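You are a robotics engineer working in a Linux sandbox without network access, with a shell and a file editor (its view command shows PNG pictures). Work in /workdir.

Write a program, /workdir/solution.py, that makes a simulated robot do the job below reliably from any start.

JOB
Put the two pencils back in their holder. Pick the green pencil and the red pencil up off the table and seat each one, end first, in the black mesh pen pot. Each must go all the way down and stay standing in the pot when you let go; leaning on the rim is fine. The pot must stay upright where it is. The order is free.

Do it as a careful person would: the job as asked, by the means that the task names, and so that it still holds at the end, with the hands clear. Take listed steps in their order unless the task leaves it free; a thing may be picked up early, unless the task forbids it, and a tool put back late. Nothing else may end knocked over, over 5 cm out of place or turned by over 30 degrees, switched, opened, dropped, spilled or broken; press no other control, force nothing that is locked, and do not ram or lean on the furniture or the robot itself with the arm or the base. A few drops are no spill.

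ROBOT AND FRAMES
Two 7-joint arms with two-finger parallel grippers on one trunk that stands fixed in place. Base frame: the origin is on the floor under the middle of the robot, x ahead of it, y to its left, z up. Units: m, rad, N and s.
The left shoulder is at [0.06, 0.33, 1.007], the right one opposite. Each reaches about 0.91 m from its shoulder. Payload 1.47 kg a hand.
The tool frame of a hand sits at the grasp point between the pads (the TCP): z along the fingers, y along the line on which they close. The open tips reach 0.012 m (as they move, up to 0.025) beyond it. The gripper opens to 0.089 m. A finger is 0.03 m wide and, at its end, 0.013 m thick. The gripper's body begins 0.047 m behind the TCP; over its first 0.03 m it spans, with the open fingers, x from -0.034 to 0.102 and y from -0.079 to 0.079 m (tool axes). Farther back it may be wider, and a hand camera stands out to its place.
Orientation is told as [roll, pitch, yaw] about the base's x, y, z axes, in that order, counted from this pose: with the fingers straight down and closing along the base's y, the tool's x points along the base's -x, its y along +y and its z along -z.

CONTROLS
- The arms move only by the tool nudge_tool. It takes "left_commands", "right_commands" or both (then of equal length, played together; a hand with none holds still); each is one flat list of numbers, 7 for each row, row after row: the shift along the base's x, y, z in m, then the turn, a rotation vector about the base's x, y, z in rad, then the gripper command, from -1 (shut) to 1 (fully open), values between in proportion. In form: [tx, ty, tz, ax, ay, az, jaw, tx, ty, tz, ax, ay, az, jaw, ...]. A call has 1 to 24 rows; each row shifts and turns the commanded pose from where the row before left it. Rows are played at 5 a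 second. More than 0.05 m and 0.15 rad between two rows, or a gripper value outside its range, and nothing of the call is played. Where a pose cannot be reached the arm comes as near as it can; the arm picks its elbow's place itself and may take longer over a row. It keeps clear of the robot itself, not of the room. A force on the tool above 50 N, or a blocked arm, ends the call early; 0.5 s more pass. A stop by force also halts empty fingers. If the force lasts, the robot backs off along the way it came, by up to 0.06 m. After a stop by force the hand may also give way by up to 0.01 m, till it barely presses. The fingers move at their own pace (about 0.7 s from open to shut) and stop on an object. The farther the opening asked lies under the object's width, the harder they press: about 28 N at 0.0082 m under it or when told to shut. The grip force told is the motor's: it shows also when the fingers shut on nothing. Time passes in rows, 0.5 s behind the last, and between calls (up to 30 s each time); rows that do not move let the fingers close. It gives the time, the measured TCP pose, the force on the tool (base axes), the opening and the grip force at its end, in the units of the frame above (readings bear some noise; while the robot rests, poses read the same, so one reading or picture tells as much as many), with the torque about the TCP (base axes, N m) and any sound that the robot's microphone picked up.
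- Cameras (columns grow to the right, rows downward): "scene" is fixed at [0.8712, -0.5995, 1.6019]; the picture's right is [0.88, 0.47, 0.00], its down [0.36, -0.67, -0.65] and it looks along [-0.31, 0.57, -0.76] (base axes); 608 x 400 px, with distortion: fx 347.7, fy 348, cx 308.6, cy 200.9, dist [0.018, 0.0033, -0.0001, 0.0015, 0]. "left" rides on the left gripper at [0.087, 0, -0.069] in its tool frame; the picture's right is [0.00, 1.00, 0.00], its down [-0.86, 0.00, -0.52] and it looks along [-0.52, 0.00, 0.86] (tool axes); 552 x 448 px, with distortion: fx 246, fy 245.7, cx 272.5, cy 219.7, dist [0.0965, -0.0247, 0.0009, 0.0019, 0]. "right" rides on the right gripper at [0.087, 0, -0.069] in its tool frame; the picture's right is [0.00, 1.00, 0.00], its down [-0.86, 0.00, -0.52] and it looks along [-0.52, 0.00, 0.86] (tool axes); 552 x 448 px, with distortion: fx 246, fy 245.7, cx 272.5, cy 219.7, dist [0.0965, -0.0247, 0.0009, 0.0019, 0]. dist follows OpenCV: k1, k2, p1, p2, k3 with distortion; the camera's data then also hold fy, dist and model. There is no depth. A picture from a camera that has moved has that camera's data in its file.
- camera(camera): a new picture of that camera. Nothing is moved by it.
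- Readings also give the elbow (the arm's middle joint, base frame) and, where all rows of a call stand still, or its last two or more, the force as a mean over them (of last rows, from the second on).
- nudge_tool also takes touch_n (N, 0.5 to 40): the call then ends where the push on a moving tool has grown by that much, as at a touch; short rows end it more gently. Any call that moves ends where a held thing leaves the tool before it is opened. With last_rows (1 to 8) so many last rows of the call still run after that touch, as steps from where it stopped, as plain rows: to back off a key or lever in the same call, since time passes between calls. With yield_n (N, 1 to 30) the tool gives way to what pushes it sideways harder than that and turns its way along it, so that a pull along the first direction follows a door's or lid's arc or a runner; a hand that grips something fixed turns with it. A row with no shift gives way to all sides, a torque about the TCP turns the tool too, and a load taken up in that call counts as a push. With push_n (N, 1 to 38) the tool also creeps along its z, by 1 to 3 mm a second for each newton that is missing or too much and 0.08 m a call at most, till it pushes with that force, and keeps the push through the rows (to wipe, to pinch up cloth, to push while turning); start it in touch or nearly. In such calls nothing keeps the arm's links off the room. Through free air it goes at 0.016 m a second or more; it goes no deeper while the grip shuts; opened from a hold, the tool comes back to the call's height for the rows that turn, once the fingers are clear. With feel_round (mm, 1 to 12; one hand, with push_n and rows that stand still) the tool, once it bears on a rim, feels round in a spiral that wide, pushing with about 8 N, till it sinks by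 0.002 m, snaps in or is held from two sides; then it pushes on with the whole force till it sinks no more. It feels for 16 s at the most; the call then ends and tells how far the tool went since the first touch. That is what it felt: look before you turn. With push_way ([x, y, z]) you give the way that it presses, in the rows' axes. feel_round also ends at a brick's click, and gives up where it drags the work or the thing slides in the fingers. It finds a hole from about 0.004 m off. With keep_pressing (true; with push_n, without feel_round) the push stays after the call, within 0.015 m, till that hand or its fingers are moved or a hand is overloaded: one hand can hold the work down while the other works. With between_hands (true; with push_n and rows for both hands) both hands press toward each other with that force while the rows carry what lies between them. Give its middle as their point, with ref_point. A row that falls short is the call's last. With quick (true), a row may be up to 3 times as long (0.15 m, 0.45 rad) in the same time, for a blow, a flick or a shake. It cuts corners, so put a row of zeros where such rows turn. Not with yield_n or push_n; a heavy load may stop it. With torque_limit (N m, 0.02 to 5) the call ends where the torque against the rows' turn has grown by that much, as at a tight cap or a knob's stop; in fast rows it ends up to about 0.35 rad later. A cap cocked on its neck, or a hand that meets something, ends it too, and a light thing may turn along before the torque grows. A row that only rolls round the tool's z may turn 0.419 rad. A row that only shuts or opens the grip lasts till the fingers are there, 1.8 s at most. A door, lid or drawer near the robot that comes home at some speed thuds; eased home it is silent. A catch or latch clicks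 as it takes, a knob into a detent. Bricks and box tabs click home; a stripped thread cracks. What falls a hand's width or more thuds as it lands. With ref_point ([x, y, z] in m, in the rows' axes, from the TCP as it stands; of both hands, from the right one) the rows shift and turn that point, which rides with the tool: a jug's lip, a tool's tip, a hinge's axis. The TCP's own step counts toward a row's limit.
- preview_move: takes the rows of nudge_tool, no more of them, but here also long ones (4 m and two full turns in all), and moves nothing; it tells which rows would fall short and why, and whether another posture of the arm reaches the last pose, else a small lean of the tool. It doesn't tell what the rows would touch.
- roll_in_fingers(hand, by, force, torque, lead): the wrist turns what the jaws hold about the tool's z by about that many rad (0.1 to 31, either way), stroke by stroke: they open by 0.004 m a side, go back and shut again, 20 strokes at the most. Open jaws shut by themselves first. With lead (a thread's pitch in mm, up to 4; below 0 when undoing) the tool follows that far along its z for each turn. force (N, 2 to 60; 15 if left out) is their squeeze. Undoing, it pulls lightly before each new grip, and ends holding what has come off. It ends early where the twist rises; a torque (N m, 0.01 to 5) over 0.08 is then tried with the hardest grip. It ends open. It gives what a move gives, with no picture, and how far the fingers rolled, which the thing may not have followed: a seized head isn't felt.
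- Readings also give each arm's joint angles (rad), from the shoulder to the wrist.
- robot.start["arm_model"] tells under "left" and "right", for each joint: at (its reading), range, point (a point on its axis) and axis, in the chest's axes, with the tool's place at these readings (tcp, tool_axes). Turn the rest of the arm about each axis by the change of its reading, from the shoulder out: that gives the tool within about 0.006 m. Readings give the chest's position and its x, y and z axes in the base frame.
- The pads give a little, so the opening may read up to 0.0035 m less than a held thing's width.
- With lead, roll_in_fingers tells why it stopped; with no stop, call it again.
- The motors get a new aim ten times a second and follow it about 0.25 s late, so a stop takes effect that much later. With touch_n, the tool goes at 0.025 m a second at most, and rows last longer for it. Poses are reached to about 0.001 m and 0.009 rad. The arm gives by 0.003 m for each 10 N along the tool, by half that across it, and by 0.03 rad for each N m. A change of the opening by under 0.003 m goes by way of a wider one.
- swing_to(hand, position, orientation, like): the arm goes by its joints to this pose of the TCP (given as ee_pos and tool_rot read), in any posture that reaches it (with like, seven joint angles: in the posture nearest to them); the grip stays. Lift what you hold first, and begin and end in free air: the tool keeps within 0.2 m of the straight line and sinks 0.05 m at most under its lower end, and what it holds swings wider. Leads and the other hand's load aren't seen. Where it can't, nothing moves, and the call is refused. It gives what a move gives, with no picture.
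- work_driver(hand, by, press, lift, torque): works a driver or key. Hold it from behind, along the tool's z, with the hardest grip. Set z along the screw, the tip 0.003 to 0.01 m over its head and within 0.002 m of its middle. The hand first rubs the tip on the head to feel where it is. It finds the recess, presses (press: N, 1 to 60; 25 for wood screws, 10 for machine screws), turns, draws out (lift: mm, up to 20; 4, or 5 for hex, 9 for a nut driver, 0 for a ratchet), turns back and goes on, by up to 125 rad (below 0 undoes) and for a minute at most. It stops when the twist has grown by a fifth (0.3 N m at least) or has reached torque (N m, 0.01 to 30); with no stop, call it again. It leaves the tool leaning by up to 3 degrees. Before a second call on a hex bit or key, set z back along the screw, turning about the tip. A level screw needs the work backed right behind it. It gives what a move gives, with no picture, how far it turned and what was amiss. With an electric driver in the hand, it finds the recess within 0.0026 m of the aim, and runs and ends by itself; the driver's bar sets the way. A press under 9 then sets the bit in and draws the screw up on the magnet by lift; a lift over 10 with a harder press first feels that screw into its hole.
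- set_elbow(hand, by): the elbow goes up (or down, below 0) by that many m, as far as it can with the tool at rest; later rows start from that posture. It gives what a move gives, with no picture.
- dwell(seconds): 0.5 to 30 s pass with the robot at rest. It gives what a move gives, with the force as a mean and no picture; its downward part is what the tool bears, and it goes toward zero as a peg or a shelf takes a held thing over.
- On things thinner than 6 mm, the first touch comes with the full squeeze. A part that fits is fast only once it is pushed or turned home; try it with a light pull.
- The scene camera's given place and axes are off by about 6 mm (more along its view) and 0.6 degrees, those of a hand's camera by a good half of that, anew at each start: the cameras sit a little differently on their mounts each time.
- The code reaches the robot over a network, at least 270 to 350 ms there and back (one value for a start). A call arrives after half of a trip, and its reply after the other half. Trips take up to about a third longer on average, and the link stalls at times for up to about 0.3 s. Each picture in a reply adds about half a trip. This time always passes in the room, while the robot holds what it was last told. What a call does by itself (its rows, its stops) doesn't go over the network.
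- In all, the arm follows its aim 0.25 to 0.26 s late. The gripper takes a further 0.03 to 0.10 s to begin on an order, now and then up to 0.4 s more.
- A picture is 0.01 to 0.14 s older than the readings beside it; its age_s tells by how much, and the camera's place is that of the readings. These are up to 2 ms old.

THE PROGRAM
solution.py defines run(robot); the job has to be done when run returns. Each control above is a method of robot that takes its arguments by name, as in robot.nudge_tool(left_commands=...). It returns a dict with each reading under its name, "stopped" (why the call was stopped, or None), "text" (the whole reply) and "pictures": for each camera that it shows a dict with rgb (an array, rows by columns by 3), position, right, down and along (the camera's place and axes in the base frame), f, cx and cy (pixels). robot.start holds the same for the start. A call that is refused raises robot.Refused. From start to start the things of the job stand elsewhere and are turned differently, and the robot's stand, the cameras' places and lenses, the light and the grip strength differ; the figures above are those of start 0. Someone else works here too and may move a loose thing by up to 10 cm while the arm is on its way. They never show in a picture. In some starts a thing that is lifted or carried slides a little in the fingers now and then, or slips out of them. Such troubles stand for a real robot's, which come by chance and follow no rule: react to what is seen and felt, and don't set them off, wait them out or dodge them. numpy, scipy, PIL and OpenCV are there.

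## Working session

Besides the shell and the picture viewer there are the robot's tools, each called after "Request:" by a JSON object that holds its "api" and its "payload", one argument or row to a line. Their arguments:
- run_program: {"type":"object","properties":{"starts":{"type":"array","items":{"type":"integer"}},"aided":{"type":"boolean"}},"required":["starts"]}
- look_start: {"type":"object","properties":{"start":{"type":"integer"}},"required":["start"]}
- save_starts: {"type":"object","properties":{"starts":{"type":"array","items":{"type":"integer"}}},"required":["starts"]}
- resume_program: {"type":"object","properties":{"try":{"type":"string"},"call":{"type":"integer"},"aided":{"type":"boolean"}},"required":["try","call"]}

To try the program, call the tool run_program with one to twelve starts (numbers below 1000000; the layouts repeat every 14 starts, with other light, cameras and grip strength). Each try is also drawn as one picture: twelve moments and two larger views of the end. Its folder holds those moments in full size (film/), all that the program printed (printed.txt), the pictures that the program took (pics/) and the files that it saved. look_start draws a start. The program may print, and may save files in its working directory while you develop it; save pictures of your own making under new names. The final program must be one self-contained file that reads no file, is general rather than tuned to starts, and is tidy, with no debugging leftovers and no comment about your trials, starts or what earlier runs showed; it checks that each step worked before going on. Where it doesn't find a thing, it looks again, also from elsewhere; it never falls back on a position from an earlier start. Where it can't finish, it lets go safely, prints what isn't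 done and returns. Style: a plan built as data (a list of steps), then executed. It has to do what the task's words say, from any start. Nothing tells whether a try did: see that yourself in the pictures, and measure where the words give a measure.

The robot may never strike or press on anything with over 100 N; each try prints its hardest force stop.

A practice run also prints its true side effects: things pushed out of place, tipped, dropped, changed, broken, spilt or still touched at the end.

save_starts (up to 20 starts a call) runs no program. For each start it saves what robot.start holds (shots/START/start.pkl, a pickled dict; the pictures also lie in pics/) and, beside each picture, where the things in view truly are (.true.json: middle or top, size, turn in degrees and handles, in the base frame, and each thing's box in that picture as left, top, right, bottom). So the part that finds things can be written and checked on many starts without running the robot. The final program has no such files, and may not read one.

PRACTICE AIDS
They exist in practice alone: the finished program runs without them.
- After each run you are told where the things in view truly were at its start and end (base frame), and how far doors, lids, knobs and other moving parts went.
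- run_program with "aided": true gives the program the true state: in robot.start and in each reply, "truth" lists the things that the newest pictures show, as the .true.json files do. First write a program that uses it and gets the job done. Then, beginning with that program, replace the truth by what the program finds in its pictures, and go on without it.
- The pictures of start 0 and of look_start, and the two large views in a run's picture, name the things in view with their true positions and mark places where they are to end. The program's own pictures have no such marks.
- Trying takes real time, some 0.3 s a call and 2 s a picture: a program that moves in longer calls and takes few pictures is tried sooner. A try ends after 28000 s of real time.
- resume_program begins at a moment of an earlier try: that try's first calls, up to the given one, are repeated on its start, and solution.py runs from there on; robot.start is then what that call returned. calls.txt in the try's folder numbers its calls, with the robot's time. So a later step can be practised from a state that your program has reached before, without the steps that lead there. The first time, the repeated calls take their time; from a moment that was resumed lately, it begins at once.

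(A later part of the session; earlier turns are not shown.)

```bash
cd /workdir/dev; cat a_geo.py b_plan.py
```

```text
"""Put the green and the red pencil back in the pen pot, end first."""
import functools
import itertools
import operator
from collections.abc import Callable
from dataclasses import dataclass, field, replace

import cv2
import numpy as np
from scipy.ndimage import map_coordinates
from scipy.spatial.transform import Rotation

# The things of the job (m).
COLOURS = ("green", "red")
TABLE_Z = 0.76
PENCIL_LENGTH, PENCIL_RADIUS, PAINT_LENGTH = 0.172, 0.004, 0.136
POT_RADIUS, POT_HEIGHT, POT_FLOOR = 0.04, 0.098, 0.003

# The hands (m).
HANDS = ("left", "right")
FULL_GAP, PICK_GAP = 0.089, 0.03
TIP_REACH, FINGER_HALF = 0.025, 0.015
CAMERA_PLACE = np.array([0.087, 0.0, -0.069])
CAMERA_PITCH = np.arctan2(0.52, 0.86)
DOWN_AXES = np.diag([-1.0, 1.0, -1.0])
UP = np.array([0.0, 0.0, 1.0])


# ---------------------------------------------------------------- geometry

first = operator.itemgetter(0)


def unit(v):
    return v / np.linalg.norm(v, axis=-1, keepdims=True)


def level(angle):
    return np.array([np.cos(angle), np.sin(angle), 0.0])


def bearing(v):
    return np.arctan2(v[1], v[0])


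def frame(axes, origin):
    """A 4x4 pose, or a stack of them."""
    pose = np.zeros(np.shape(axes)[:-2] + (4, 4))
    pose[..., :3, :3], pose[..., :3, 3], pose[..., 3, 3] = axes, origin, 1.0
    return pose


def shifted(pose, shift):
    return frame(pose[:3, :3], pose[:3, 3] + shift)


def carried(pose, points):
    """Points of a pose's own frame in the outer frame."""
    return np.asarray(points) @ np.swapaxes(pose[..., :3, :3], -1, -2) + pose[..., None, :3, 3]


def turn_between(a, b):
    """The rotation vector, in base axes, that takes pose a to pose b."""
    return Rotation.from_matrix(b[..., :3, :3] @ np.swapaxes(a[..., :3, :3], -1, -2)).as_rotvec()


def densify(poses, stride, turn):
    """The way through the poses in steps of at most stride (m) and turn (rad)."""
    way = [poses[0]]
    for a, b in zip(poses, poses[1:]):
        shift, spin = b[:3, 3] - a[:3, 3], turn_between(a, b)
        count = int(max(np.linalg.norm(shift) / stride, np.linalg.norm(spin) / turn)) + 1
        for share in np.arange(1, count + 1) / count:
            axes = Rotation.from_rotvec(share * spin).as_matrix() @ a[:3, :3]
            way.append(frame(axes, a[:3, 3] + share * shift))
    return np.array(way)


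@dataclass
class Stick:
    """A pencil's axis, from the end that will be on top to the end that goes in first."""
    top: np.ndarray
    foot: np.ndarray

    @classmethod
    def around(cls, middle, way):
        return cls(middle - way * PENCIL_LENGTH / 2, middle + way * PENCIL_LENGTH / 2)

    @property
    def middle(self):
        return (self.top + self.foot) / 2

    @property
    def way(self):
        return unit(self.foot - self.top)

    @property
    def left(self):
        return unit(np.cross(UP, self.way))

    def points(self, count=12):
        return np.linspace(self.top, self.foot, count)

    def balls(self):
        return np.column_stack([self.points(16), np.full(16, PENCIL_RADIUS)])

    def moved(self, pose):
        return Stick(*carried(pose, [self.top, self.foot]))

    def pointing(self, way):
        return self if self.way @ way >= 0 else Stick(self.foot, self.top)

    def distance_to(self, other):
        other = other.pointing(self.way)
        return max(np.linalg.norm(self.top - other.top), np.linalg.norm(self.foot - other.foot))


# ---------------------------------------------------------------- the robot's body

@functools.cache
def hand_balls(gap):
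    """Balls (x, y, z, radius) in the tool frame that fill the hand: (fingers, all the rest)."""
    def chain(a, b, count):
        return list(np.linspace(a, b, count))

    fingers, rest = [], []
    for side in (-1, 1):
        for x in (-0.008, 0.008):
            fingers += chain((x, side * (gap / 2 + 0.006), 0.018, 0.008),
                             (x, side * (gap / 2 + 0.012), -0.018, 0.012), 4)
        rest += chain((0, side * (gap / 2 + 0.018), -0.038, 0.02), (0, side * 0.035, -0.085, 0.022), 3)
        rest += chain((0, side * 0.018, -0.088, 0.038), (0, side * 0.018, -0.15, 0.038), 3)
    rest += [(-0.038, 0, -0.095, 0.03), (0.09, 0, -0.08, 0.022), (0.06, 0, -0.105, 0.012)]
    rest += chain((0, 0, -0.18, 0.05), (0, 0, -0.25, 0.055), 3)
    return np.array(fingers), np.array(rest)


def placed(balls, poses):
    centres = carried(poses, balls[..., :3])
    return np.concatenate([centres, np.broadcast_to(balls[..., 3:], centres.shape[:-1] + (1,))], -1)


def gap_between(balls, others):
    """The least gap between each set of balls and one other set."""
    apart = np.linalg.norm(balls[..., :, None, :3] - others[:, :3], axis=-1)
    return (apart - balls[..., :, None, 3] - others[:, 3]).min((-1, -2))


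class Arm:
    """Kinematics of one arm; every method works on stacks of postures."""
    ELBOW, FOREARM, WRIST, ROLL = 3, 4, 5, 6
    STRETCHED = 0.58

    def __init__(self, start, hand):
        model = start["arm_model"][hand]
        chest = frame(Rotation.from_matrix(np.transpose(start["chest axes"])).as_matrix(),
                      start["chest position"])
        self.at = np.array(model["at"])
        self.low, self.high = (np.array(model["range"]) + [0.06, -0.06]).T
        self.low[self.ELBOW] = self.STRETCHED
        self.points = carried(chest, model["point"])
        self.axes = unit(np.array(model["axis"]) @ chest[:3, :3].T)
        self.tool = chest @ frame(Rotation.from_matrix(np.transpose(model["tool_axes"])).as_matrix(),
                                  model["tcp"])
        self.shoulder = self.points[0]

    def chain(self, joints):
        """The joints' points and axes and the tool's pose."""
        link = np.broadcast_to(np.eye(4), (len(joints), 4, 4))
        points, axes = [], []
        for point, axis, angle in zip(self.points, self.axes, (joints - self.at).T):
            points.append(link[:, :3, :3] @ point + link[:, :3, 3])
            axes.append(link[:, :3, :3] @ axis)
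            turn = Rotation.from_rotvec(angle[:, None] * axis).as_matrix()
            link = link @ frame(turn, point - turn @ point)
        return np.stack(points, 1), np.stack(axes, 1), link @ self.tool

    def solve(self, goals, seeds, rounds=30, wrap=False):
        """The postures near the seeds that reach the goals, and which of them do."""
        joints = np.array(seeds, float)
        for _ in range(rounds):
            points, axes, tool = self.chain(joints)
            miss = np.hstack([goals[:, :3, 3] - tool[:, :3, 3], 0.25 * turn_between(tool, goals)])
            slopes = np.concatenate([np.cross(axes, tool[:, None, :3, 3] - points), 0.25 * axes], 2)
            damping = 1e-5 + 0.1 * (miss ** 2).sum(1)[:, None, None]
            weights = np.linalg.solve(slopes.transpose(0, 2, 1) @ slopes + damping * np.eye(6), miss[..., None])
            joints += np.clip((slopes @ weights)[..., 0], -0.3, 0.3)
            if wrap:
                joints[:, self.ROLL] = (joints[:, self.ROLL] + np.pi) % (2 * np.pi) - np.pi
            limited = self.ROLL if wrap else 7
            joints[:, :limited] = np.clip(joints, self.low, self.high)[:, :limited]
        inside = np.all((joints >= self.low) & (joints <= self.high), 1)
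        return joints, inside & (np.linalg.norm(miss, axis=1) < 0.001)

    def postures(self, goals):
        """Elbow-up postures for the goals, and which goals are reached."""
        out = goals[:, :3, 3] - 0.2 * goals[:, :3, 2] - self.shoulder
        seeds = np.tile([0.0, 0.4, 0.0, 1.4, 0.0, 0.8, 0.0], (len(goals), 1))
        seeds[:, 0] = self.axes[0, 2] * np.arctan2(out[:, 1], out[:, 0])
        _, axes, tool = self.chain(seeds)
        spin = Rotation.from_matrix(goals[:, :3, :3] @ tool[:, :3, :3].transpose(0, 2, 1)).as_quat()
        seeds[:, self.ROLL] = 2 * np.arctan2((spin[:, :3] * axes[:, self.ROLL]).sum(1), spin[:, 3])
        return self.solve(goals, seeds, rounds=40, wrap=True)

    def strain(self, joints):
        """A cost that grows as the arm nears full stretch, a straight wrist or a joint's limit."""
        room = np.minimum(joints - self.low, self.high - joints)
        room[..., self.WRIST] = np.minimum(room[..., self.WRIST], np.abs(joints[..., self.WRIST]) + 0.05)
        tight = np.clip(0.5 - room, 0, None) ** 2 + 6 * np.clip(0.25 - room, 0, None) ** 2
        return 6 * tight.sum(-1) + 0.15 * np.abs(joints[..., self.FOREARM])

    def balls(self, joints, gaps):
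        """Balls that fill the arm and its hand, the fingers first; one gap for all postures, or one each."""
        points, _, tool = self.chain(joints)
        links = np.concatenate([np.linspace(points[:, 1], points[:, 3], 5, axis=1),
                                np.linspace(points[:, 3], points[:, 5], 6, axis=1)[:, 1:]], 1)
        radii = np.broadcast_to(np.array([0.08] * 7 + [0.06] * 3)[:, None], links.shape[:2] + (1,))
        hands = np.array([np.vstack(hand_balls(gap)) for gap in np.atleast_1d(gaps)])
        return np.concatenate([placed(hands, tool), np.concatenate([links, radii], 2)], 1)


# ---------------------------------------------------------------- planning

MARGIN = 0.008
LIFT_HEIGHT, LOOK_HEIGHT, ENTRY_HEIGHT, TRAVEL_HEIGHT = 0.045, 0.11, 0.25, 0.24
PARKED = np.array([-0.25, -0.25, 0.0, 1.8, 0.0, 1.55, 0.0])


@dataclass
class World:
    """What is known of the table: the pot's base, the pencils standing in it, and those still lying about."""
    table: float = TABLE_Z
    pot: np.ndarray = None
    lying: dict = field(default_factory=dict)
    standing: dict = field(default_factory=dict)

    @property
    def rim(self):
        return self.table + POT_HEIGHT

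    @property
    def skyline(self):
        """The height above which nothing stands."""
        return max([self.rim] + [stick.top[2] for stick in self.standing.values()])

    def is_propped(self, stick):
        """Whether a lying pencil rests on the pot's rim."""
        return stick.middle[2] > self.table + 0.02

    def with_lying(self, colour, stick):
        return replace(self, lying={**self.lying, colour: stick})

    def pot_gap(self, balls):
        out = np.linalg.norm(balls[..., :2] - self.pot[:2], axis=-1) - POT_RADIUS
        over = balls[..., 2] - self.rim
        outside = np.hypot(np.maximum(out, 0), np.maximum(over, 0))
        return (outside + np.minimum(np.maximum(out, over), 0) - balls[..., 3]).min(-1)

    def clearance(self, balls):
        """How far the balls of an arm stay from the table, the pot and what stands in it."""
        body = balls[..., len(hand_balls(0)[0]):, :]
        gaps = [(body[..., 2] - body[..., 3]).min(-1) - self.table]
        gaps += [] if self.pot is None else [self.pot_gap(balls)]
        gaps += [gap_between(balls, stick.balls()) + MARGIN for stick in self.standing.values()]
        return np.min(gaps, 0)

    def berth(self, balls):
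        """The clearance if pencils stood in the pot in every way."""
        if self.pot is None:
            return self.clearance(balls)
        return np.minimum(self.clearance(balls), self.pot_gap(balls - [0, 0, PENCIL_LENGTH - POT_HEIGHT, -0.02]))


@dataclass
class Grasp:
    """How a hand takes a lying pencil."""
    way: np.ndarray     # toward the end that goes in first
    tilt: float         # of the fingers, along the pencil toward that end
    flip: int           # 1: the camera is on that end's side; -1: on the other
    back: float         # from the top end to the pads
    skew: float         # of the pads against the pencil, seen from above
    depth: float        # to which the fingers reach past the pencil
    margin = 0.002      # the least clearance of the hand

    @property
    def gap(self):
        """The opening with which the fingers come down astride the pencil."""
        return PICK_GAP + 0.034 * self.skew ** 2

    def line(self, stick):
        """The pencil's point that comes between the pads, the way in which they run, and the way up from it."""
        stick = stick.pointing(self.way)
        way = stick.way * np.cos(self.skew) + stick.left * np.sin(self.skew)
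        return stick.top + self.back * stick.way, way, np.cross(stick.way, stick.left)

    def aligned(self, stick):
        """The pencil once the closing pads have turned it into line with them."""
        point, way, _ = self.line(stick)
        return Stick.around(point + (PENCIL_LENGTH / 2 - self.back) * way, way)

    def pose(self, stick):
        """The tool's pose with the fingers' lowest edge level with the pencil's underside, or at its depth."""
        point, way, over = self.line(stick)
        along = way * np.sin(self.tilt) - over * np.cos(self.tilt)
        edge = way * np.cos(self.tilt) + over * np.sin(self.tilt)
        lead = min(FINGER_HALF, PENCIL_RADIUS / np.tan(2 * self.tilt + 0.001))
        corner = point - lead * way - (PENCIL_RADIUS + self.depth) * over
        axes = np.column_stack([self.flip * edge, np.cross(along, self.flip * edge), along])
        return frame(axes, corner + FINGER_HALF * edge - TIP_REACH * along)

    def held(self, stick):
        """The pencil in the tool frame."""
        return self.aligned(stick).moved(np.linalg.inv(self.pose(stick)))


class Press(Grasp):
    """How shut fingertips are set on a lying pencil, to slide it along its length."""
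    gap, margin = 0.0, -0.003

    def aligned(self, stick):
        return stick.pointing(self.way)


def tool_axes(held, way, front):
    """The tool's axes that point a held pencil along way, with the fingertips on its front side."""
    tips = unit(UP - held.way * held.way[2])
    in_tool = np.column_stack([held.way, tips, np.cross(held.way, tips)])
    return np.column_stack([way, front, np.cross(way, front)]) @ in_tool.T


@dataclass
class Seat:
    """A goal for a held pencil: standing in the pot, leaning away from the hand."""
    heading: float
    lean: float
    aside: float

    def pose(self, held, world):
        ahead, left = level(self.heading), level(self.heading + np.pi / 2)
        way = -UP * np.cos(self.lean) - ahead * np.sin(self.lean)
        axes = tool_axes(held, way, np.cross(way, left))
        foot = world.pot + POT_FLOOR * UP + self.aside * left - ahead * np.tan(self.lean) * POT_HEIGHT / 2
        return frame(axes, foot - axes @ held.foot)

    def hover(self, held, world):
        return shifted(self.pose(held, world), (world.skyline + 0.035 - world.table) * UP)

    def retreat(self, pose):
        """The way out once the fingers are open."""
        back = shifted(pose, -0.06 * level(self.heading) + 0.02 * UP)
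        return [back, shifted(back, -0.03 * level(self.heading) + 0.1 * UP)]


@dataclass
class Rest:
    """A goal for a held pencil: lying on the table."""
    place: Stick

    @property
    def heading(self):
        return bearing(self.place.way)

    def pose(self, held, world):
        axes = tool_axes(held, self.place.way, -UP)
        return frame(axes, self.place.middle - axes @ held.middle)

    def hover(self, held, world):
        return shifted(self.pose(held, world), LIFT_HEIGHT * UP)

    def retreat(self, pose):
        return [shifted(pose, LOOK_HEIGHT * UP)]


@dataclass
class Route:
    """One trip of a pencil, tried on the arm's model."""
    colour: str
    hand: str
    grasp: Grasp
    goal: Seat | Rest
    entry: np.ndarray = None    # the posture high above the pencil in which the trip begins
    swept: np.ndarray = None    # balls that the arm passes through
    at_goal: np.ndarray = None  # balls that it fills at the goal


def above(arm, pose, height):
    """A pose higher up, drawn toward the shoulder as the arm's reach asks."""
    inward = unit((arm.shoulder - pose[:3, 3]) * [1, 1, 0])
    return shifted(pose, height * UP + 1.1 * height ** 2 * inward)


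def follow(arm, joints, poses):
    """The postures along a way, or None if the arm cannot follow it."""
    trail = []
    for pose in poses:
        found, reached = arm.solve(pose[None], joints[None], rounds=6)
        if not reached[0] or np.abs(found[0] - joints).max() > 0.6:
            return None
        joints = found[0]
        trail.append(joints)
    return np.array(trail)


def carry_way(arm, joints, goal_joints, held, world):
    """Poses and postures that take the held pencil from one posture to the other, or None.

    The hand turns as it would if the joints moved evenly. The pencil's middle goes straight, and
    the pencil is high only where it has to pass over the pot. Where that fails, the way is bowed.
    """
    shares = np.linspace(0, 1, max(12, int(np.abs(goal_joints - joints).max() / 0.1)))
    seeds = joints + shares[:, None] * (goal_joints - joints)
    poses = arm.chain(seeds)[2]
    points = carried(poses, held.points())
    middles, lowest = points.mean(1), points[..., 2].min(1)
    shift = np.linspace(middles[0], middles[-1], len(shares)) - middles
    away = np.linalg.norm((points + shift[:, None] - world.pot)[..., :2], axis=-1).min(1)
    upward = slice(None, None, 1 if lowest[-1] > lowest[0] else -1)
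    risen = np.maximum(np.clip((0.2 - away[upward]) / 0.1, 0, 1), shares ** 2)
    risen = np.minimum(np.maximum.accumulate(risen), 4 * shares)[upward]
    shift[:, 2] = np.interp(risen, (0, 1), lowest[upward][[0, -1]]) - lowest
    inward = unit((arm.shoulder - middles[0]) * [1, 1, 0])
    for bow in (0 * UP, 0.05 * inward + 0.02 * UP, 0.02 * inward + 0.08 * UP, 0.04 * inward + 0.14 * UP):
        way = frame(poses[:, :3, :3], poses[:, :3, 3] + shift + np.outer(np.tanh(3 * np.sin(np.pi * shares)), bow))
        trail, reached = arm.solve(way, seeds, rounds=15)
        gaps = world.clearance(arm.balls(trail, 2 * PENCIL_RADIUS)), world.pot_gap(placed(held.balls(), way))
        if (reached.all() and np.abs(np.diff(trail, axis=0)).max() < 0.4
                and all(gap.min() > min(MARGIN, gap[0] - 0.001) for gap in gaps)):
            return way, trail
    return None


def delivery(arm, joints, goal, hover_joints, held, world):
    """The poses of the carry to a goal, and the postures of the carry and at the goal; or None."""
    carry = carry_way(arm, joints, hover_joints, held, world)
    if carry is None:
        return None
    poses, trail = carry
    pose = goal.pose(held, world)
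    at_goal = follow(arm, trail[-1], densify([poses[-1], pose, *goal.retreat(pose)], 0.04, 0.2))
    if at_goal is None or world.clearance(arm.balls(at_goal, PICK_GAP)).min() < MARGIN:
        return None
    return poses, trail, at_goal


def goal_options(arm, held, world, goals, costs):
    """Those of the goals that the arm reaches: (cost, goal, posture at its hover)."""
    if not goals:
        return []
    joints, reached = arm.postures(np.array([goal.pose(held, world) for goal in goals]))
    hovers, hover_reached = arm.solve(np.array([goal.hover(held, world) for goal in goals]), joints, 15)
    clear = world.clearance(arm.balls(joints, PICK_GAP))
    costs = costs + arm.strain(joints) + arm.strain(hovers) + 40 * np.clip(0.02 - clear, 0, None)
    return [(costs[i], goals[i], hovers[i]) for i in np.flatnonzero(reached & hover_reached & (clear > MARGIN))]


def seat_options(arm, held, world):
    """The ways to stand a held pencil in the pot, beside any that is there already."""
    facing = bearing(world.pot - arm.shoulder)
    seats = [Seat(facing + turn, lean, aside) for turn, lean, aside in itertools.product(
        np.arange(-4, 5) * 0.22, (0.1, 0.2) if world.standing else (0.25,), (-0.016, 0.0, 0.016))]
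    costs = np.array([0.4 * abs(seat.heading - facing) + 20 * abs(seat.aside) for seat in seats])
    for other in world.standing.values():
        shafts = np.array([held.moved(seat.pose(held, world)).points(16)[6:] for seat in seats])
        apart = np.linalg.norm(shafts[..., None, :2] - other.points(32)[:, :2], axis=-1).min((1, 2))
        costs += 200 * np.clip(0.014 - apart, 0, None)
    return goal_options(arm, held, world, seats, costs)


def rest_options(places, arm, held, world):
    """The ways to lay a held pencil at one of the places, given as (cost, stick)."""
    return goal_options(arm, held, world, [Rest(stick) for _, stick in places],
                        np.array([cost for cost, _ in places]))


def grasp_options(arms, colour, world, kind, backs, bias):
    """The reachable grasps of a lying pencil, the best first: (cost, hand, grasp, posture)."""
    stick = world.lying[colour]
    others = [other.balls() for name, other in world.lying.items() if name != colour]
    slants = [(tilt, 0.0) for tilt in (0.0, 0.2, 0.35)]
    slants += itertools.product((0.5, 0.7, 0.9, 1.1), (0.0, -0.33, 0.33, -0.66, 0.66, -1.0, 1.0))
    depth = 0.007 if world.is_propped(stick) else 0.0
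    grasps = [kind(sign * stick.way, tilt, flip, back, skew, depth) for sign, (tilt, skew), flip, back in
              itertools.product((1, -1), slants, (-1, 1), backs)]
    poses = np.array([grasp.pose(stick) for grasp in grasps])
    turned = np.array([np.linspace(stick.pointing(grasp.way).balls(), grasp.aligned(stick).balls(), 4)
                       for grasp in grasps])
    turns_freely = world.pot_gap(turned).min(1) > min(world.pot_gap(stick.balls()), MARGIN) - 0.003
    awkward = [2.5 * grasp.tilt ** 2 + 3 * abs(grasp.skew) + 3 * grasp.skew ** 4
               + 0.2 * (grasp.flip > 0) + 30 * max(0.04 - grasp.back, 0) for grasp in grasps]
    options = []
    for hand, arm in arms.items():
        joints, reached = arm.postures(poses)
        balls = arm.balls(joints, [grasp.gap for grasp in grasps])
        clear = np.min([world.clearance(balls)] + [gap_between(balls, other) + MARGIN for other in others], 0)
        tight = 40 * np.clip(0.025 - clear, 0, None) + 300 * np.clip(MARGIN - clear, 0, None)
        costs = arm.strain(joints) + tight + awkward
        options += [(costs[i] + bias(hand, grasps[i]), hand, grasps[i], joints[i])
                    for i in np.flatnonzero(reached & turns_freely & (clear > kind.margin))]
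    return sorted(options, key=first)


def ascent(arm, grasp, stick, joints, world):
    """The postures from a grasp up to the entry height, or None if that way is out of reach or too tight."""
    heights = (0.0, LIFT_HEIGHT, LOOK_HEIGHT, 0.18, ENTRY_HEIGHT)
    trail = follow(arm, joints, [above(arm, grasp.pose(stick), height) for height in heights])
    if trail is None or world.clearance(arm.balls(trail, grasp.gap)).min() < grasp.margin:
        return None
    return trail


def try_route(arm, route, stick, world, joints, hover_joints):
    """The route with its postures filled in, or None if any part is out of reach or too tight."""
    pick = ascent(arm, route.grasp, stick, joints, world)
    rest_of_trip = pick is not None and delivery(arm, pick[1], route.goal, hover_joints, route.grasp.held(stick), world)
    if not rest_of_trip:
        return None
    _, carry, at_goal = rest_of_trip
    swept = arm.balls(np.vstack([pick, carry[::2], at_goal]), PICK_GAP)[:, ::2]
    return replace(route, entry=pick[-1], swept=swept.reshape(-1, 4),
                   at_goal=arm.balls(at_goal[::2], PICK_GAP).reshape(-1, 4))


def routes(arms, colour, world, options, backs, bias):
    """Workable routes for a lying pencil to the goals that options offers, the best first."""
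    stick, goals, waiting = world.lying[colour], {}, []
    for cost, hand, grasp, joints in grasp_options(arms, colour, world, Grasp, backs, bias) + [(np.inf, *[None] * 3)]:
        while waiting and waiting[0][0] < cost + 1:
            _, route, *postures = waiting.pop(0)
            route = try_route(arms[route.hand], route, stick, world, *postures)
            if route:
                yield route
        if grasp:
            hold = hand, grasp.tilt, grasp.flip, grasp.back
            if hold not in goals:
                goals[hold] = options(arms[hand], grasp.held(stick), world)
            trips = [(cost + goal_cost + 0.12 * np.abs(hover - joints).sum(), Route(colour, hand, grasp, goal),
                      joints, hover) for goal_cost, goal, hover in goals[hold]]
            trips.sort(key=first)
            waiting = sorted(waiting + trips[:3] + trips[3:30:6], key=first)


def seat_routes(arms, colour, world, bias):
    """Routes that take a pencil to the pot."""
    return routes(arms, colour, world, seat_options, (0.027, 0.04), bias)


def relay_routes(arms, colour, world, table_map, bias):
    """Routes that lay a pencil where a hand can then take it to the pot."""
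    options = functools.partial(rest_options, table_map.free_places(arms, colour, world))
    for route in itertools.islice(routes(arms, colour, world, options, (0.02, 0.04, 0.086, 0.14), bias), 6):
        if any(seat_routes(arms, colour, world.with_lying(colour, route.goal.place), bias)):
            yield route


def slide_routes(arms, colour, world, table_map, bias):
    """Routes that slide a pencil along its length to where a hand can then take it, the best first."""
    stick, places = world.lying[colour], []
    presses = grasp_options(arms, colour, world, Press, (0.015, 0.04, 0.086, 0.13, 0.157), bias)
    if world.is_propped(stick) or not presses:
        return
    for length in (-0.04, 0.04, -0.08, 0.08, -0.12, 0.12, -0.16, 0.16):
        place = Stick.around(stick.middle + length * stick.way, stick.way)
        gaps = world.pot_gap(np.linspace(stick.balls(), place.balls(), 8))
        after = world.with_lying(colour, place)
        if (gaps.min() > min(gaps[0], MARGIN) - 0.004 and place.points()[:, 0].min() > table_map.front_edge + 0.02
                and (any(seat_routes(arms, colour, after, bias))
                     or any(relay_routes(arms, colour, after, table_map, bias)))):
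            grasps = grasp_options(arms, colour, after, Grasp, (0.027, 0.086), bias)
            places += [(cost + 5 * abs(length), place) for cost, *_ in grasps[:1]]
    trips = [(cost + place_cost, place, *press) for place_cost, place in places for cost, *press in presses[:40]]
    for _, place, hand, press, joints in sorted(trips, key=first):
        arm, end = arms[hand], press.pose(place)
        down = ascent(arm, press, stick, joints, world)
        along = follow(arm, joints, densify([press.pose(stick), end, above(arm, end, LOOK_HEIGHT)], 0.03, 0.2))
        if down is not None and along is not None and world.clearance(arm.balls(along, press.gap)).min() > press.margin:
            swept = arm.balls(np.vstack([down, along[::2]]), press.gap)[:, ::2].reshape(-1, 4)
            yield Route(colour, hand, press, Rest(place), down[-1], swept, swept)


def lookouts(arm, world, aim, dip, busy, shunned=(), route=None):
    """Postures in which a hand's camera looks at a point, the best first.

    The arm keeps off the busy balls and the camera away from the shunned places. With a route,
    the camera sees the pencil at its goal from the side.
    """
    poses, costs = [], []
    for heading, distance, slope, flip in itertools.product(
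            bearing(aim - arm.shoulder) + np.arange(-5, 6) * 0.26, (0.36, 0.44, 0.54), (dip, dip + 0.2), (-1, 1)):
        sight = level(heading) * np.cos(slope) - UP * np.sin(slope)
        side = flip * level(heading + np.pi / 2)
        along = sight * np.cos(CAMERA_PITCH) + np.cross(side, sight) * np.sin(CAMERA_PITCH)
        axes = np.column_stack([np.cross(side, along), side, along])
        eye = aim - distance * sight
        poses.append(frame(axes, eye - axes @ CAMERA_PLACE))
        cost = 5 * distance + slope + sum(12 * max(0.25 - np.linalg.norm(eye - place), 0) for place in shunned)
        if route:
            rays = np.linspace(eye, aim - np.outer([0.0, 0.04, 0.08, 0.12], UP), 14).reshape(-1, 3)
            hidden = max(0.02 - gap_between(np.column_stack([rays, np.zeros(len(rays))]), route.at_goal), 0)
            edge_on = abs(np.cos(heading - route.goal.heading))
            cost += 60 * hidden + 2 * edge_on ** 2 + 8 * max(edge_on - 0.7, 0)
        costs.append(cost)
    poses = np.array(poses)
    joints, reached = arm.postures(poses)
    balls = arm.balls(joints, FULL_GAP)
    usable = reached & (poses[:, 2, 3] > world.table + TRAVEL_HEIGHT) & (world.berth(balls) > 0.04)
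    for index in np.argsort(np.array(costs) + arm.strain(joints)):
        if usable[index] and gap_between(balls[index], busy) > 0.05:
            yield joints[index]
```

```bash
cd /workdir/dev; cat c_see.py
```

```text
# ---------------------------------------------------------------- seeing

CELL = 0.002
TABLE_MIDDLE, TABLE_SPAN = np.array([0.72, 0.0]), (0.36, 0.78)
TABLE_AXES = np.eye(3)[:2]
POT_FAINT, PENCIL_FAINT, AT_POT_FAINT = 0.18, 0.33, 0.25    # lower scores are not believed


def disc(diameter):
    size = int(diameter / CELL) | 1
    return cv2.getStructuringElement(cv2.MORPH_ELLIPSE, (size, size))


def sheet(middle, axes, span):
    """A grid of points on a plane."""
    a, b = (np.arange(-int(half / CELL), int(half / CELL) + 1) * CELL for half in span)
    return middle + a[:, None, None] * axes[0] + b[None, :, None] * axes[1]


class View:
    """One picture, as maps of brightness and tint that can be read at points in the room."""

    def __init__(self, camera, picture):
        self.camera, self.picture = camera, picture
        self.eye = np.array(picture["position"])
        self.axes = np.array([picture["right"], picture["down"], picture["along"]])
        logs = np.log(cv2.GaussianBlur(picture["rgb"].astype(np.float32), (0, 0), 0.6) + 10)
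        light, warm, yellow = logs.mean(2), logs[..., 0] - logs[..., 1], logs[..., 1] - logs[..., 2]
        bright = light > np.median(light)
        grey = bright & (warm + yellow < np.median((warm + yellow)[bright]))
        warm, yellow = warm - np.median(warm[grey]), yellow - np.median(yellow[grey])
        self.maps = {"light": light - np.median(light[grey]), "warm": warm, "yellow": yellow,
                     "green": np.maximum(0.06 - warm + np.minimum(yellow, 0), 0),
                     "red": 0.6 * np.maximum(0.06 + warm - np.maximum(yellow, 0), 0)}

    def pixels(self, points):
        """Columns, rows, and which of the points are in the picture."""
        x, y, depth = np.moveaxis((points - self.eye) @ self.axes.T, -1, 0)
        x, y = x / np.maximum(depth, 1e-3), y / np.maximum(depth, 1e-3)
        k1, k2, p1, p2, k3 = self.picture.get("dist", np.zeros(5))
        r2 = x * x + y * y
        bend = 1 + r2 * (k1 + r2 * (k2 + r2 * k3))
        u = self.picture["f"] * (x * bend + 2 * p1 * x * y + p2 * (r2 + 2 * x * x)) + self.picture["cx"]
        v = (self.picture.get("fy", self.picture["f"]) * (y * bend + p1 * (r2 + 2 * y * y) + 2 * p2 * x * y)
             + self.picture["cy"])
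        rows, columns = self.maps["light"].shape
        inside = (depth > 0.02) & (r2 < 2.2) & (u >= 0) & (u <= columns - 1) & (v >= 0) & (v <= rows - 1)
        return np.where(inside, u, 0), np.where(inside, v, 0), inside

    def read(self, points, *names):
        """The named maps at an array of points; NaN outside the picture."""
        u, v, inside = self.pixels(points)
        return [np.where(inside, map_coordinates(self.maps[name], (v, u), order=1), np.float32(np.nan))
                for name in names]


@functools.cache
def stripe_kernel(angle):
    """Rewards paint on a pencil's barrel; punishes paint beside it and beyond its ends."""
    half = int(0.125 / (2 * CELL))
    a, b = np.mgrid[-half:half + 1, -half:half + 1] * 2 * CELL
    along, across = np.abs(a * np.cos(angle) + b * np.sin(angle)), np.abs(b * np.cos(angle) - a * np.sin(angle))
    line = np.clip(1.2 - across / (2 * CELL), 0, 1)
    barrel = line * (along < PAINT_LENGTH / 2)
    beyond = line * (along > 0.098) * (along < 0.123)
    beside = 1.0 * (np.abs(across - 0.014) < 0.003) * (along < PAINT_LENGTH / 2)
    return (barrel / barrel.sum() - 0.5 * beyond / beyond.sum() - beside / beside.sum()).astype(np.float32)


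def find_stripe(view, colour, middle, axes, span):
    """The most pencil-like stripe of a colour on a plane: (score from 0 to 1, stick)."""
    grid = sheet(middle, axes, span)
    tint = np.nan_to_num(view.read(grid, colour)[0], nan=9.0)
    paint = np.clip((cv2.morphologyEx(tint, cv2.MORPH_TOPHAT, disc(0.026)) - 0.04) / 0.14, 0, 1) * (tint < 9)
    paint = cv2.blur(paint, (2, 2))[::2, ::2].copy()
    angles = np.arange(48) * np.pi / 48
    scores = np.array([cv2.filter2D(paint, -1, stripe_kernel(angle), borderType=cv2.BORDER_CONSTANT)
                       for angle in angles])
    turn, row, column = np.unravel_index(scores.argmax(), scores.shape)
    stick = Stick.around(grid[2 * row, 2 * column], level(angles[turn])[:2] @ axes)
    return float(scores.max()), refine_stripe(view, colour, stick, np.cross(*axes))


def refine_stripe(view, colour, stick, normal):
    """Centres a stick on the paint, then slides it to where the paint ends; hidden parts do not count."""
    for _ in range(2):
        side = np.cross(normal, stick.way)
        grid = sheet(stick.middle, (stick.way, side), (0.16, 0.0161))
        along, across = (grid[:, 0] - stick.middle) @ stick.way, (grid[0] - stick.middle) @ side
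        tint, light = view.read(grid, colour, "light")
        flanks = np.maximum(tint[:, :2].mean(1), tint[:, -2:].mean(1))
        paint = np.nan_to_num(np.clip(tint - flanks[:, None] - 0.03, 0, None))
        strength = paint.sum(1)
        barrel = np.abs(along) < PAINT_LENGTH / 2
        usual = np.percentile(strength[barrel], 75) + 1e-6
        painted = np.clip(strength / usual, 0, 1)
        rows = barrel & (painted > 0.4)
        if rows.sum() < 12:
            return stick
        centres = (paint @ across)[rows] / strength[rows]
        weights = np.ones(len(centres))
        for _ in range(4):
            slope, offset = np.polyfit(along[rows], centres, 1, w=weights)
            weights = 1 / np.hypot(1, (centres - offset - slope * along[rows]) / 0.0007)
        middle = np.abs(across) < 0.005
        beside = np.maximum(light[:, :2].mean(1), light[:, -2:].mean(1))
        glare = light[:, middle].max(1) > beside + 0.15
        bare = (light[:, middle].mean(1) > np.nanmedian(beside[rows]) - 0.45) & ~glare
        votes = np.where(bare, 2 * painted - 1, painted)
        fit = np.convolve(votes, np.ones(int(PAINT_LENGTH / CELL) | 1), "same")
        slide = along[fit >= fit.max() - 0.5].mean()
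        stick = Stick.around(stick.middle + slide * stick.way + (offset + slope * slide) * side,
                             unit(stick.way + slope * side))
    return stick


def find_lying(view, colour, table):
    """A pencil that lies anywhere on the table: (score, stick)."""
    return find_stripe(view, colour, np.append(TABLE_MIDDLE, table + PENCIL_RADIUS), TABLE_AXES, TABLE_SPAN)


def find_again(view, colour, before):
    """A pencil near where it was seen before, or None."""
    score, stick = find_stripe(view, colour, before.middle, np.array([before.way, before.left]), (0.22, 0.22))
    return stick if score > PENCIL_FAINT and np.linalg.norm(stick.middle - before.middle) < 0.14 else None


def find_pot(view, table, near=None, reach=0.14):
    """The pot, by its dark rim above its dark base: (score from 0 to 1, middle of its base)."""
    middle, span = (TABLE_MIDDLE, TABLE_SPAN) if near is None else (near[:2], (reach, reach))
    pad = int(0.05 / CELL)
    grid = sheet(np.append(middle, table), TABLE_AXES, np.add(span, pad * CELL))
    rim, = view.read(grid + (POT_HEIGHT - 0.0048) * UP, "light")
    base, = view.read(grid + 0.004 * UP, "light")
    rows, columns = rim.shape[0] - 2 * pad, rim.shape[1] - 2 * pad

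    def ring(image, radius, angle):
        i, j = pad + np.rint(radius * level(angle)[:2] / CELL).astype(int)
        return image[i:i + rows, j:j + columns]

    angles = np.arange(32) * np.pi / 16
    rim_score, base_score = np.zeros((2, rows, columns), np.float32)
    for angle in angles:
        beside = np.minimum(ring(rim, 0.046, angle), ring(rim, 0.031, angle))
        rim_score += np.nan_to_num(np.tanh((beside - ring(rim, 0.0385, angle)) / 0.25))
        base_score += np.nan_to_num(np.tanh((ring(base, 0.047, angle) - ring(base, 0.037, angle)) / 0.35))
    scores = cv2.GaussianBlur(np.sqrt(np.maximum(rim_score, 0) * np.maximum(base_score, 0)), (0, 0), 0.8)
    place = np.unravel_index(scores.argmax(), scores.shape)
    return float(scores[place]) / len(angles), grid[pad + place[0], pad + place[1]]


def find_held(view, colour, pose, held):
    """How a held pencil has turned between the pads: (score, stick in the tool frame)."""
    axes = np.array([pose[:3, 0], pose[:3, 2]])
    score, seen = find_stripe(view, colour, held.moved(pose).middle, axes, (0.17, 0.17))
    seen = seen.moved(np.linalg.inv(pose)).pointing(held.way)
    pads = (TIP_REACH - PENCIL_RADIUS) * UP
    gripped = seen.top + seen.way * ((pads - seen.top) @ seen.way)
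    middle = gripped + seen.way * ((held.middle - pads) @ held.way)
    return score * (np.linalg.norm(gripped - pads) < 0.025), Stick.around(middle, seen.way)


@functools.cache
def rests_at_pot():
    """The ways for a pencil to stand in the pot, and to be propped on it (leaning from outside, or across the rim).

    Each is an array of feet, from the middle of the pot's base, and an array of directions from there.
    """
    def spots(inner, outer, step, height):
        x, y = np.mgrid[-outer:outer:step, -outer:outer:step].reshape(2, -1)
        return np.column_stack([x, y, np.full(len(x), height)])[(np.hypot(x, y) >= inner) & (np.hypot(x, y) < outer)]

    def pairs(feet, props):
        return np.repeat(feet, len(props), 0), np.tile(props, (len(feet), 1))

    room, on_rim = POT_RADIUS - PENCIL_RADIUS, POT_HEIGHT + PENCIL_RADIUS
    feet, props = pairs(spots(0, room, 0.0042, POT_FLOOR), spots(0, room, 0.0042, POT_HEIGHT))
    standing = feet, unit(props - feet)
    rim = np.array([POT_RADIUS * level(angle) + on_rim * UP for angle in np.arange(48) * np.pi / 24])
    feet, props = pairs(np.vstack([spots(0.06, 0.18, 0.007, PENCIL_RADIUS), spots(0.045, 0.13, 0.007, on_rim)]), rim)
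    ways, near_side = unit(props - feet), ((feet - props) * props)[:, :2].sum(1) > 0
    balanced = np.linalg.norm((feet + ways * PENCIL_LENGTH / 2)[:, :2], axis=1) < POT_RADIUS + 0.005
    holds = np.where(feet[:, 2] < POT_HEIGHT, near_side, balanced & ~near_side)
    holds &= np.linalg.norm(props - feet, axis=1) < PENCIL_LENGTH
    return standing, (feet[holds], ways[holds])


def find_at_pot(views, colour, pot):
    """The finds (view, score, stick) for a pencil standing in the pot, and those for one propped on it."""
    painted, readings = [], []
    for view in views:
        score, seen = find_pot(view, pot[2], pot, 0.04)
        if score > POT_FAINT:
            size = int(0.024 * view.picture["f"] / np.linalg.norm(pot - view.eye)) | 1
            ridge = cv2.morphologyEx(view.maps[colour], cv2.MORPH_TOPHAT,
                                     cv2.getStructuringElement(cv2.MORPH_ELLIPSE, (size, size)))
            view.maps["paint"] = cv2.GaussianBlur(np.clip((ridge - 0.04) / 0.14, 0, 1), (0, 0), size / 12)
            painted.append((view, seen))
    if len(painted) < 2:
        return [], []
    weights = np.linspace(0.5, 1.5, 14) / 14
    for feet, ways in rests_at_pot():
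        points = feet + np.linspace(0.025, 0.15, 14)[:, None, None] * ways
        scores = np.array([weights @ np.nan_to_num(view.read(seen + points, "paint")[0]) for view, seen in painted])
        best = (np.sort(scores, 0)[-2] + 0.5 * scores.sum(0)).argmax()
        stick = Stick(pot + feet[best] + PENCIL_LENGTH * ways[best], pot + feet[best])
        readings.append([(view, score, stick) for (view, _), score in zip(painted, scores[:, best])
                         if score > AT_POT_FAINT])
    return readings


class TableMap:
    """Where the table is bare: some view shows it pale and grey there, and none shows another colour."""

    def __init__(self, views, table):
        self.grid = sheet(np.append(TABLE_MIDDLE, table), TABLE_AXES, (TABLE_SPAN[0], 0.56))
        pale, coloured = np.zeros((2,) + self.grid.shape[:2], bool)
        for view in views:
            light, warm, yellow = view.read(self.grid, "light", "warm", "yellow")
            grey = np.hypot(warm, yellow) < 0.2
            pale |= grey & (light > -0.7)
            coloured |= ~grey & (light > -1.3)
        bare = cv2.medianBlur((pale & ~coloured).astype(np.uint8), 19)
        front = np.argmax(bare[:, np.abs(self.grid[0, :, 1]) < 0.4].mean(1) > 0.8)
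        bare[:front] = 0
        self.front_edge = self.grid[front, 0, 0]
        self.room = CELL * cv2.distanceTransform(np.pad(bare, 1), cv2.DIST_L2, 5)[1:-1, 1:-1]

    def room_at(self, points):
        """How far points are from the nearest edge or clutter."""
        cells = np.rint((points - self.grid[0, 0])[..., :2] / CELL).astype(int)
        return self.room[tuple(np.moveaxis(np.clip(cells, 0, np.array(self.room.shape) - 1), -1, 0))]

    def free_places(self, arms, colour, world):
        """Where a pencil can lie, clear of all else: (cost, stick); near the arm that is nearer the pot is best."""
        shoulder = min((arm.shoulder for arm in arms.values()), key=lambda point: np.linalg.norm(point - world.pot))
        places = []
        for x, y, turn in itertools.product(self.front_edge + np.arange(0.06, 0.24, 0.04),
                                            np.arange(-6, 7) * 0.07, np.arange(8) * np.pi / 4):
            stick = Stick.around(np.array([x, y, world.table + PENCIL_RADIUS]), level(turn))
            gaps = [self.room_at(stick.points()).min(), world.pot_gap(stick.balls()) - 0.03]
            gaps += [gap_between(stick.balls(), other.balls()) for name, other in world.lying.items() if name != colour]
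            if min(gaps) > 0.04:
                reach = np.linalg.norm((stick.middle - shoulder)[:2])
                places.append((20 * max(reach - 0.68, 0) + 15 * max(0.09 - min(gaps), 0), stick))
        return places


def agreed(finds, apart):
    """Of finds given as (view, score, thing), those that agree on the best supported one, the surest first."""
    def weight(find):
        view, score, _ = find
        return score / max(np.linalg.norm(view.eye - np.append(TABLE_MIDDLE, TABLE_Z)), 0.6) ** 2

    groups = [[other for other in finds if apart(other[2], find[2]) < 0.05] for find in finds]
    return sorted(max(groups, key=lambda group: sum(map(weight, group)), default=[]), key=weight, reverse=True)


def support(finds):
    """How well finds (view, score, stick) vouch for a pencil; views that all look the same way cannot."""
    sights = [unit(stick.middle - view.eye) for view, _, stick in finds]
    if all(a @ b > np.cos(0.4) for a, b in itertools.combinations(sights, 2)):
        return 0.0
    return sum(score for _, score, _ in finds)
```

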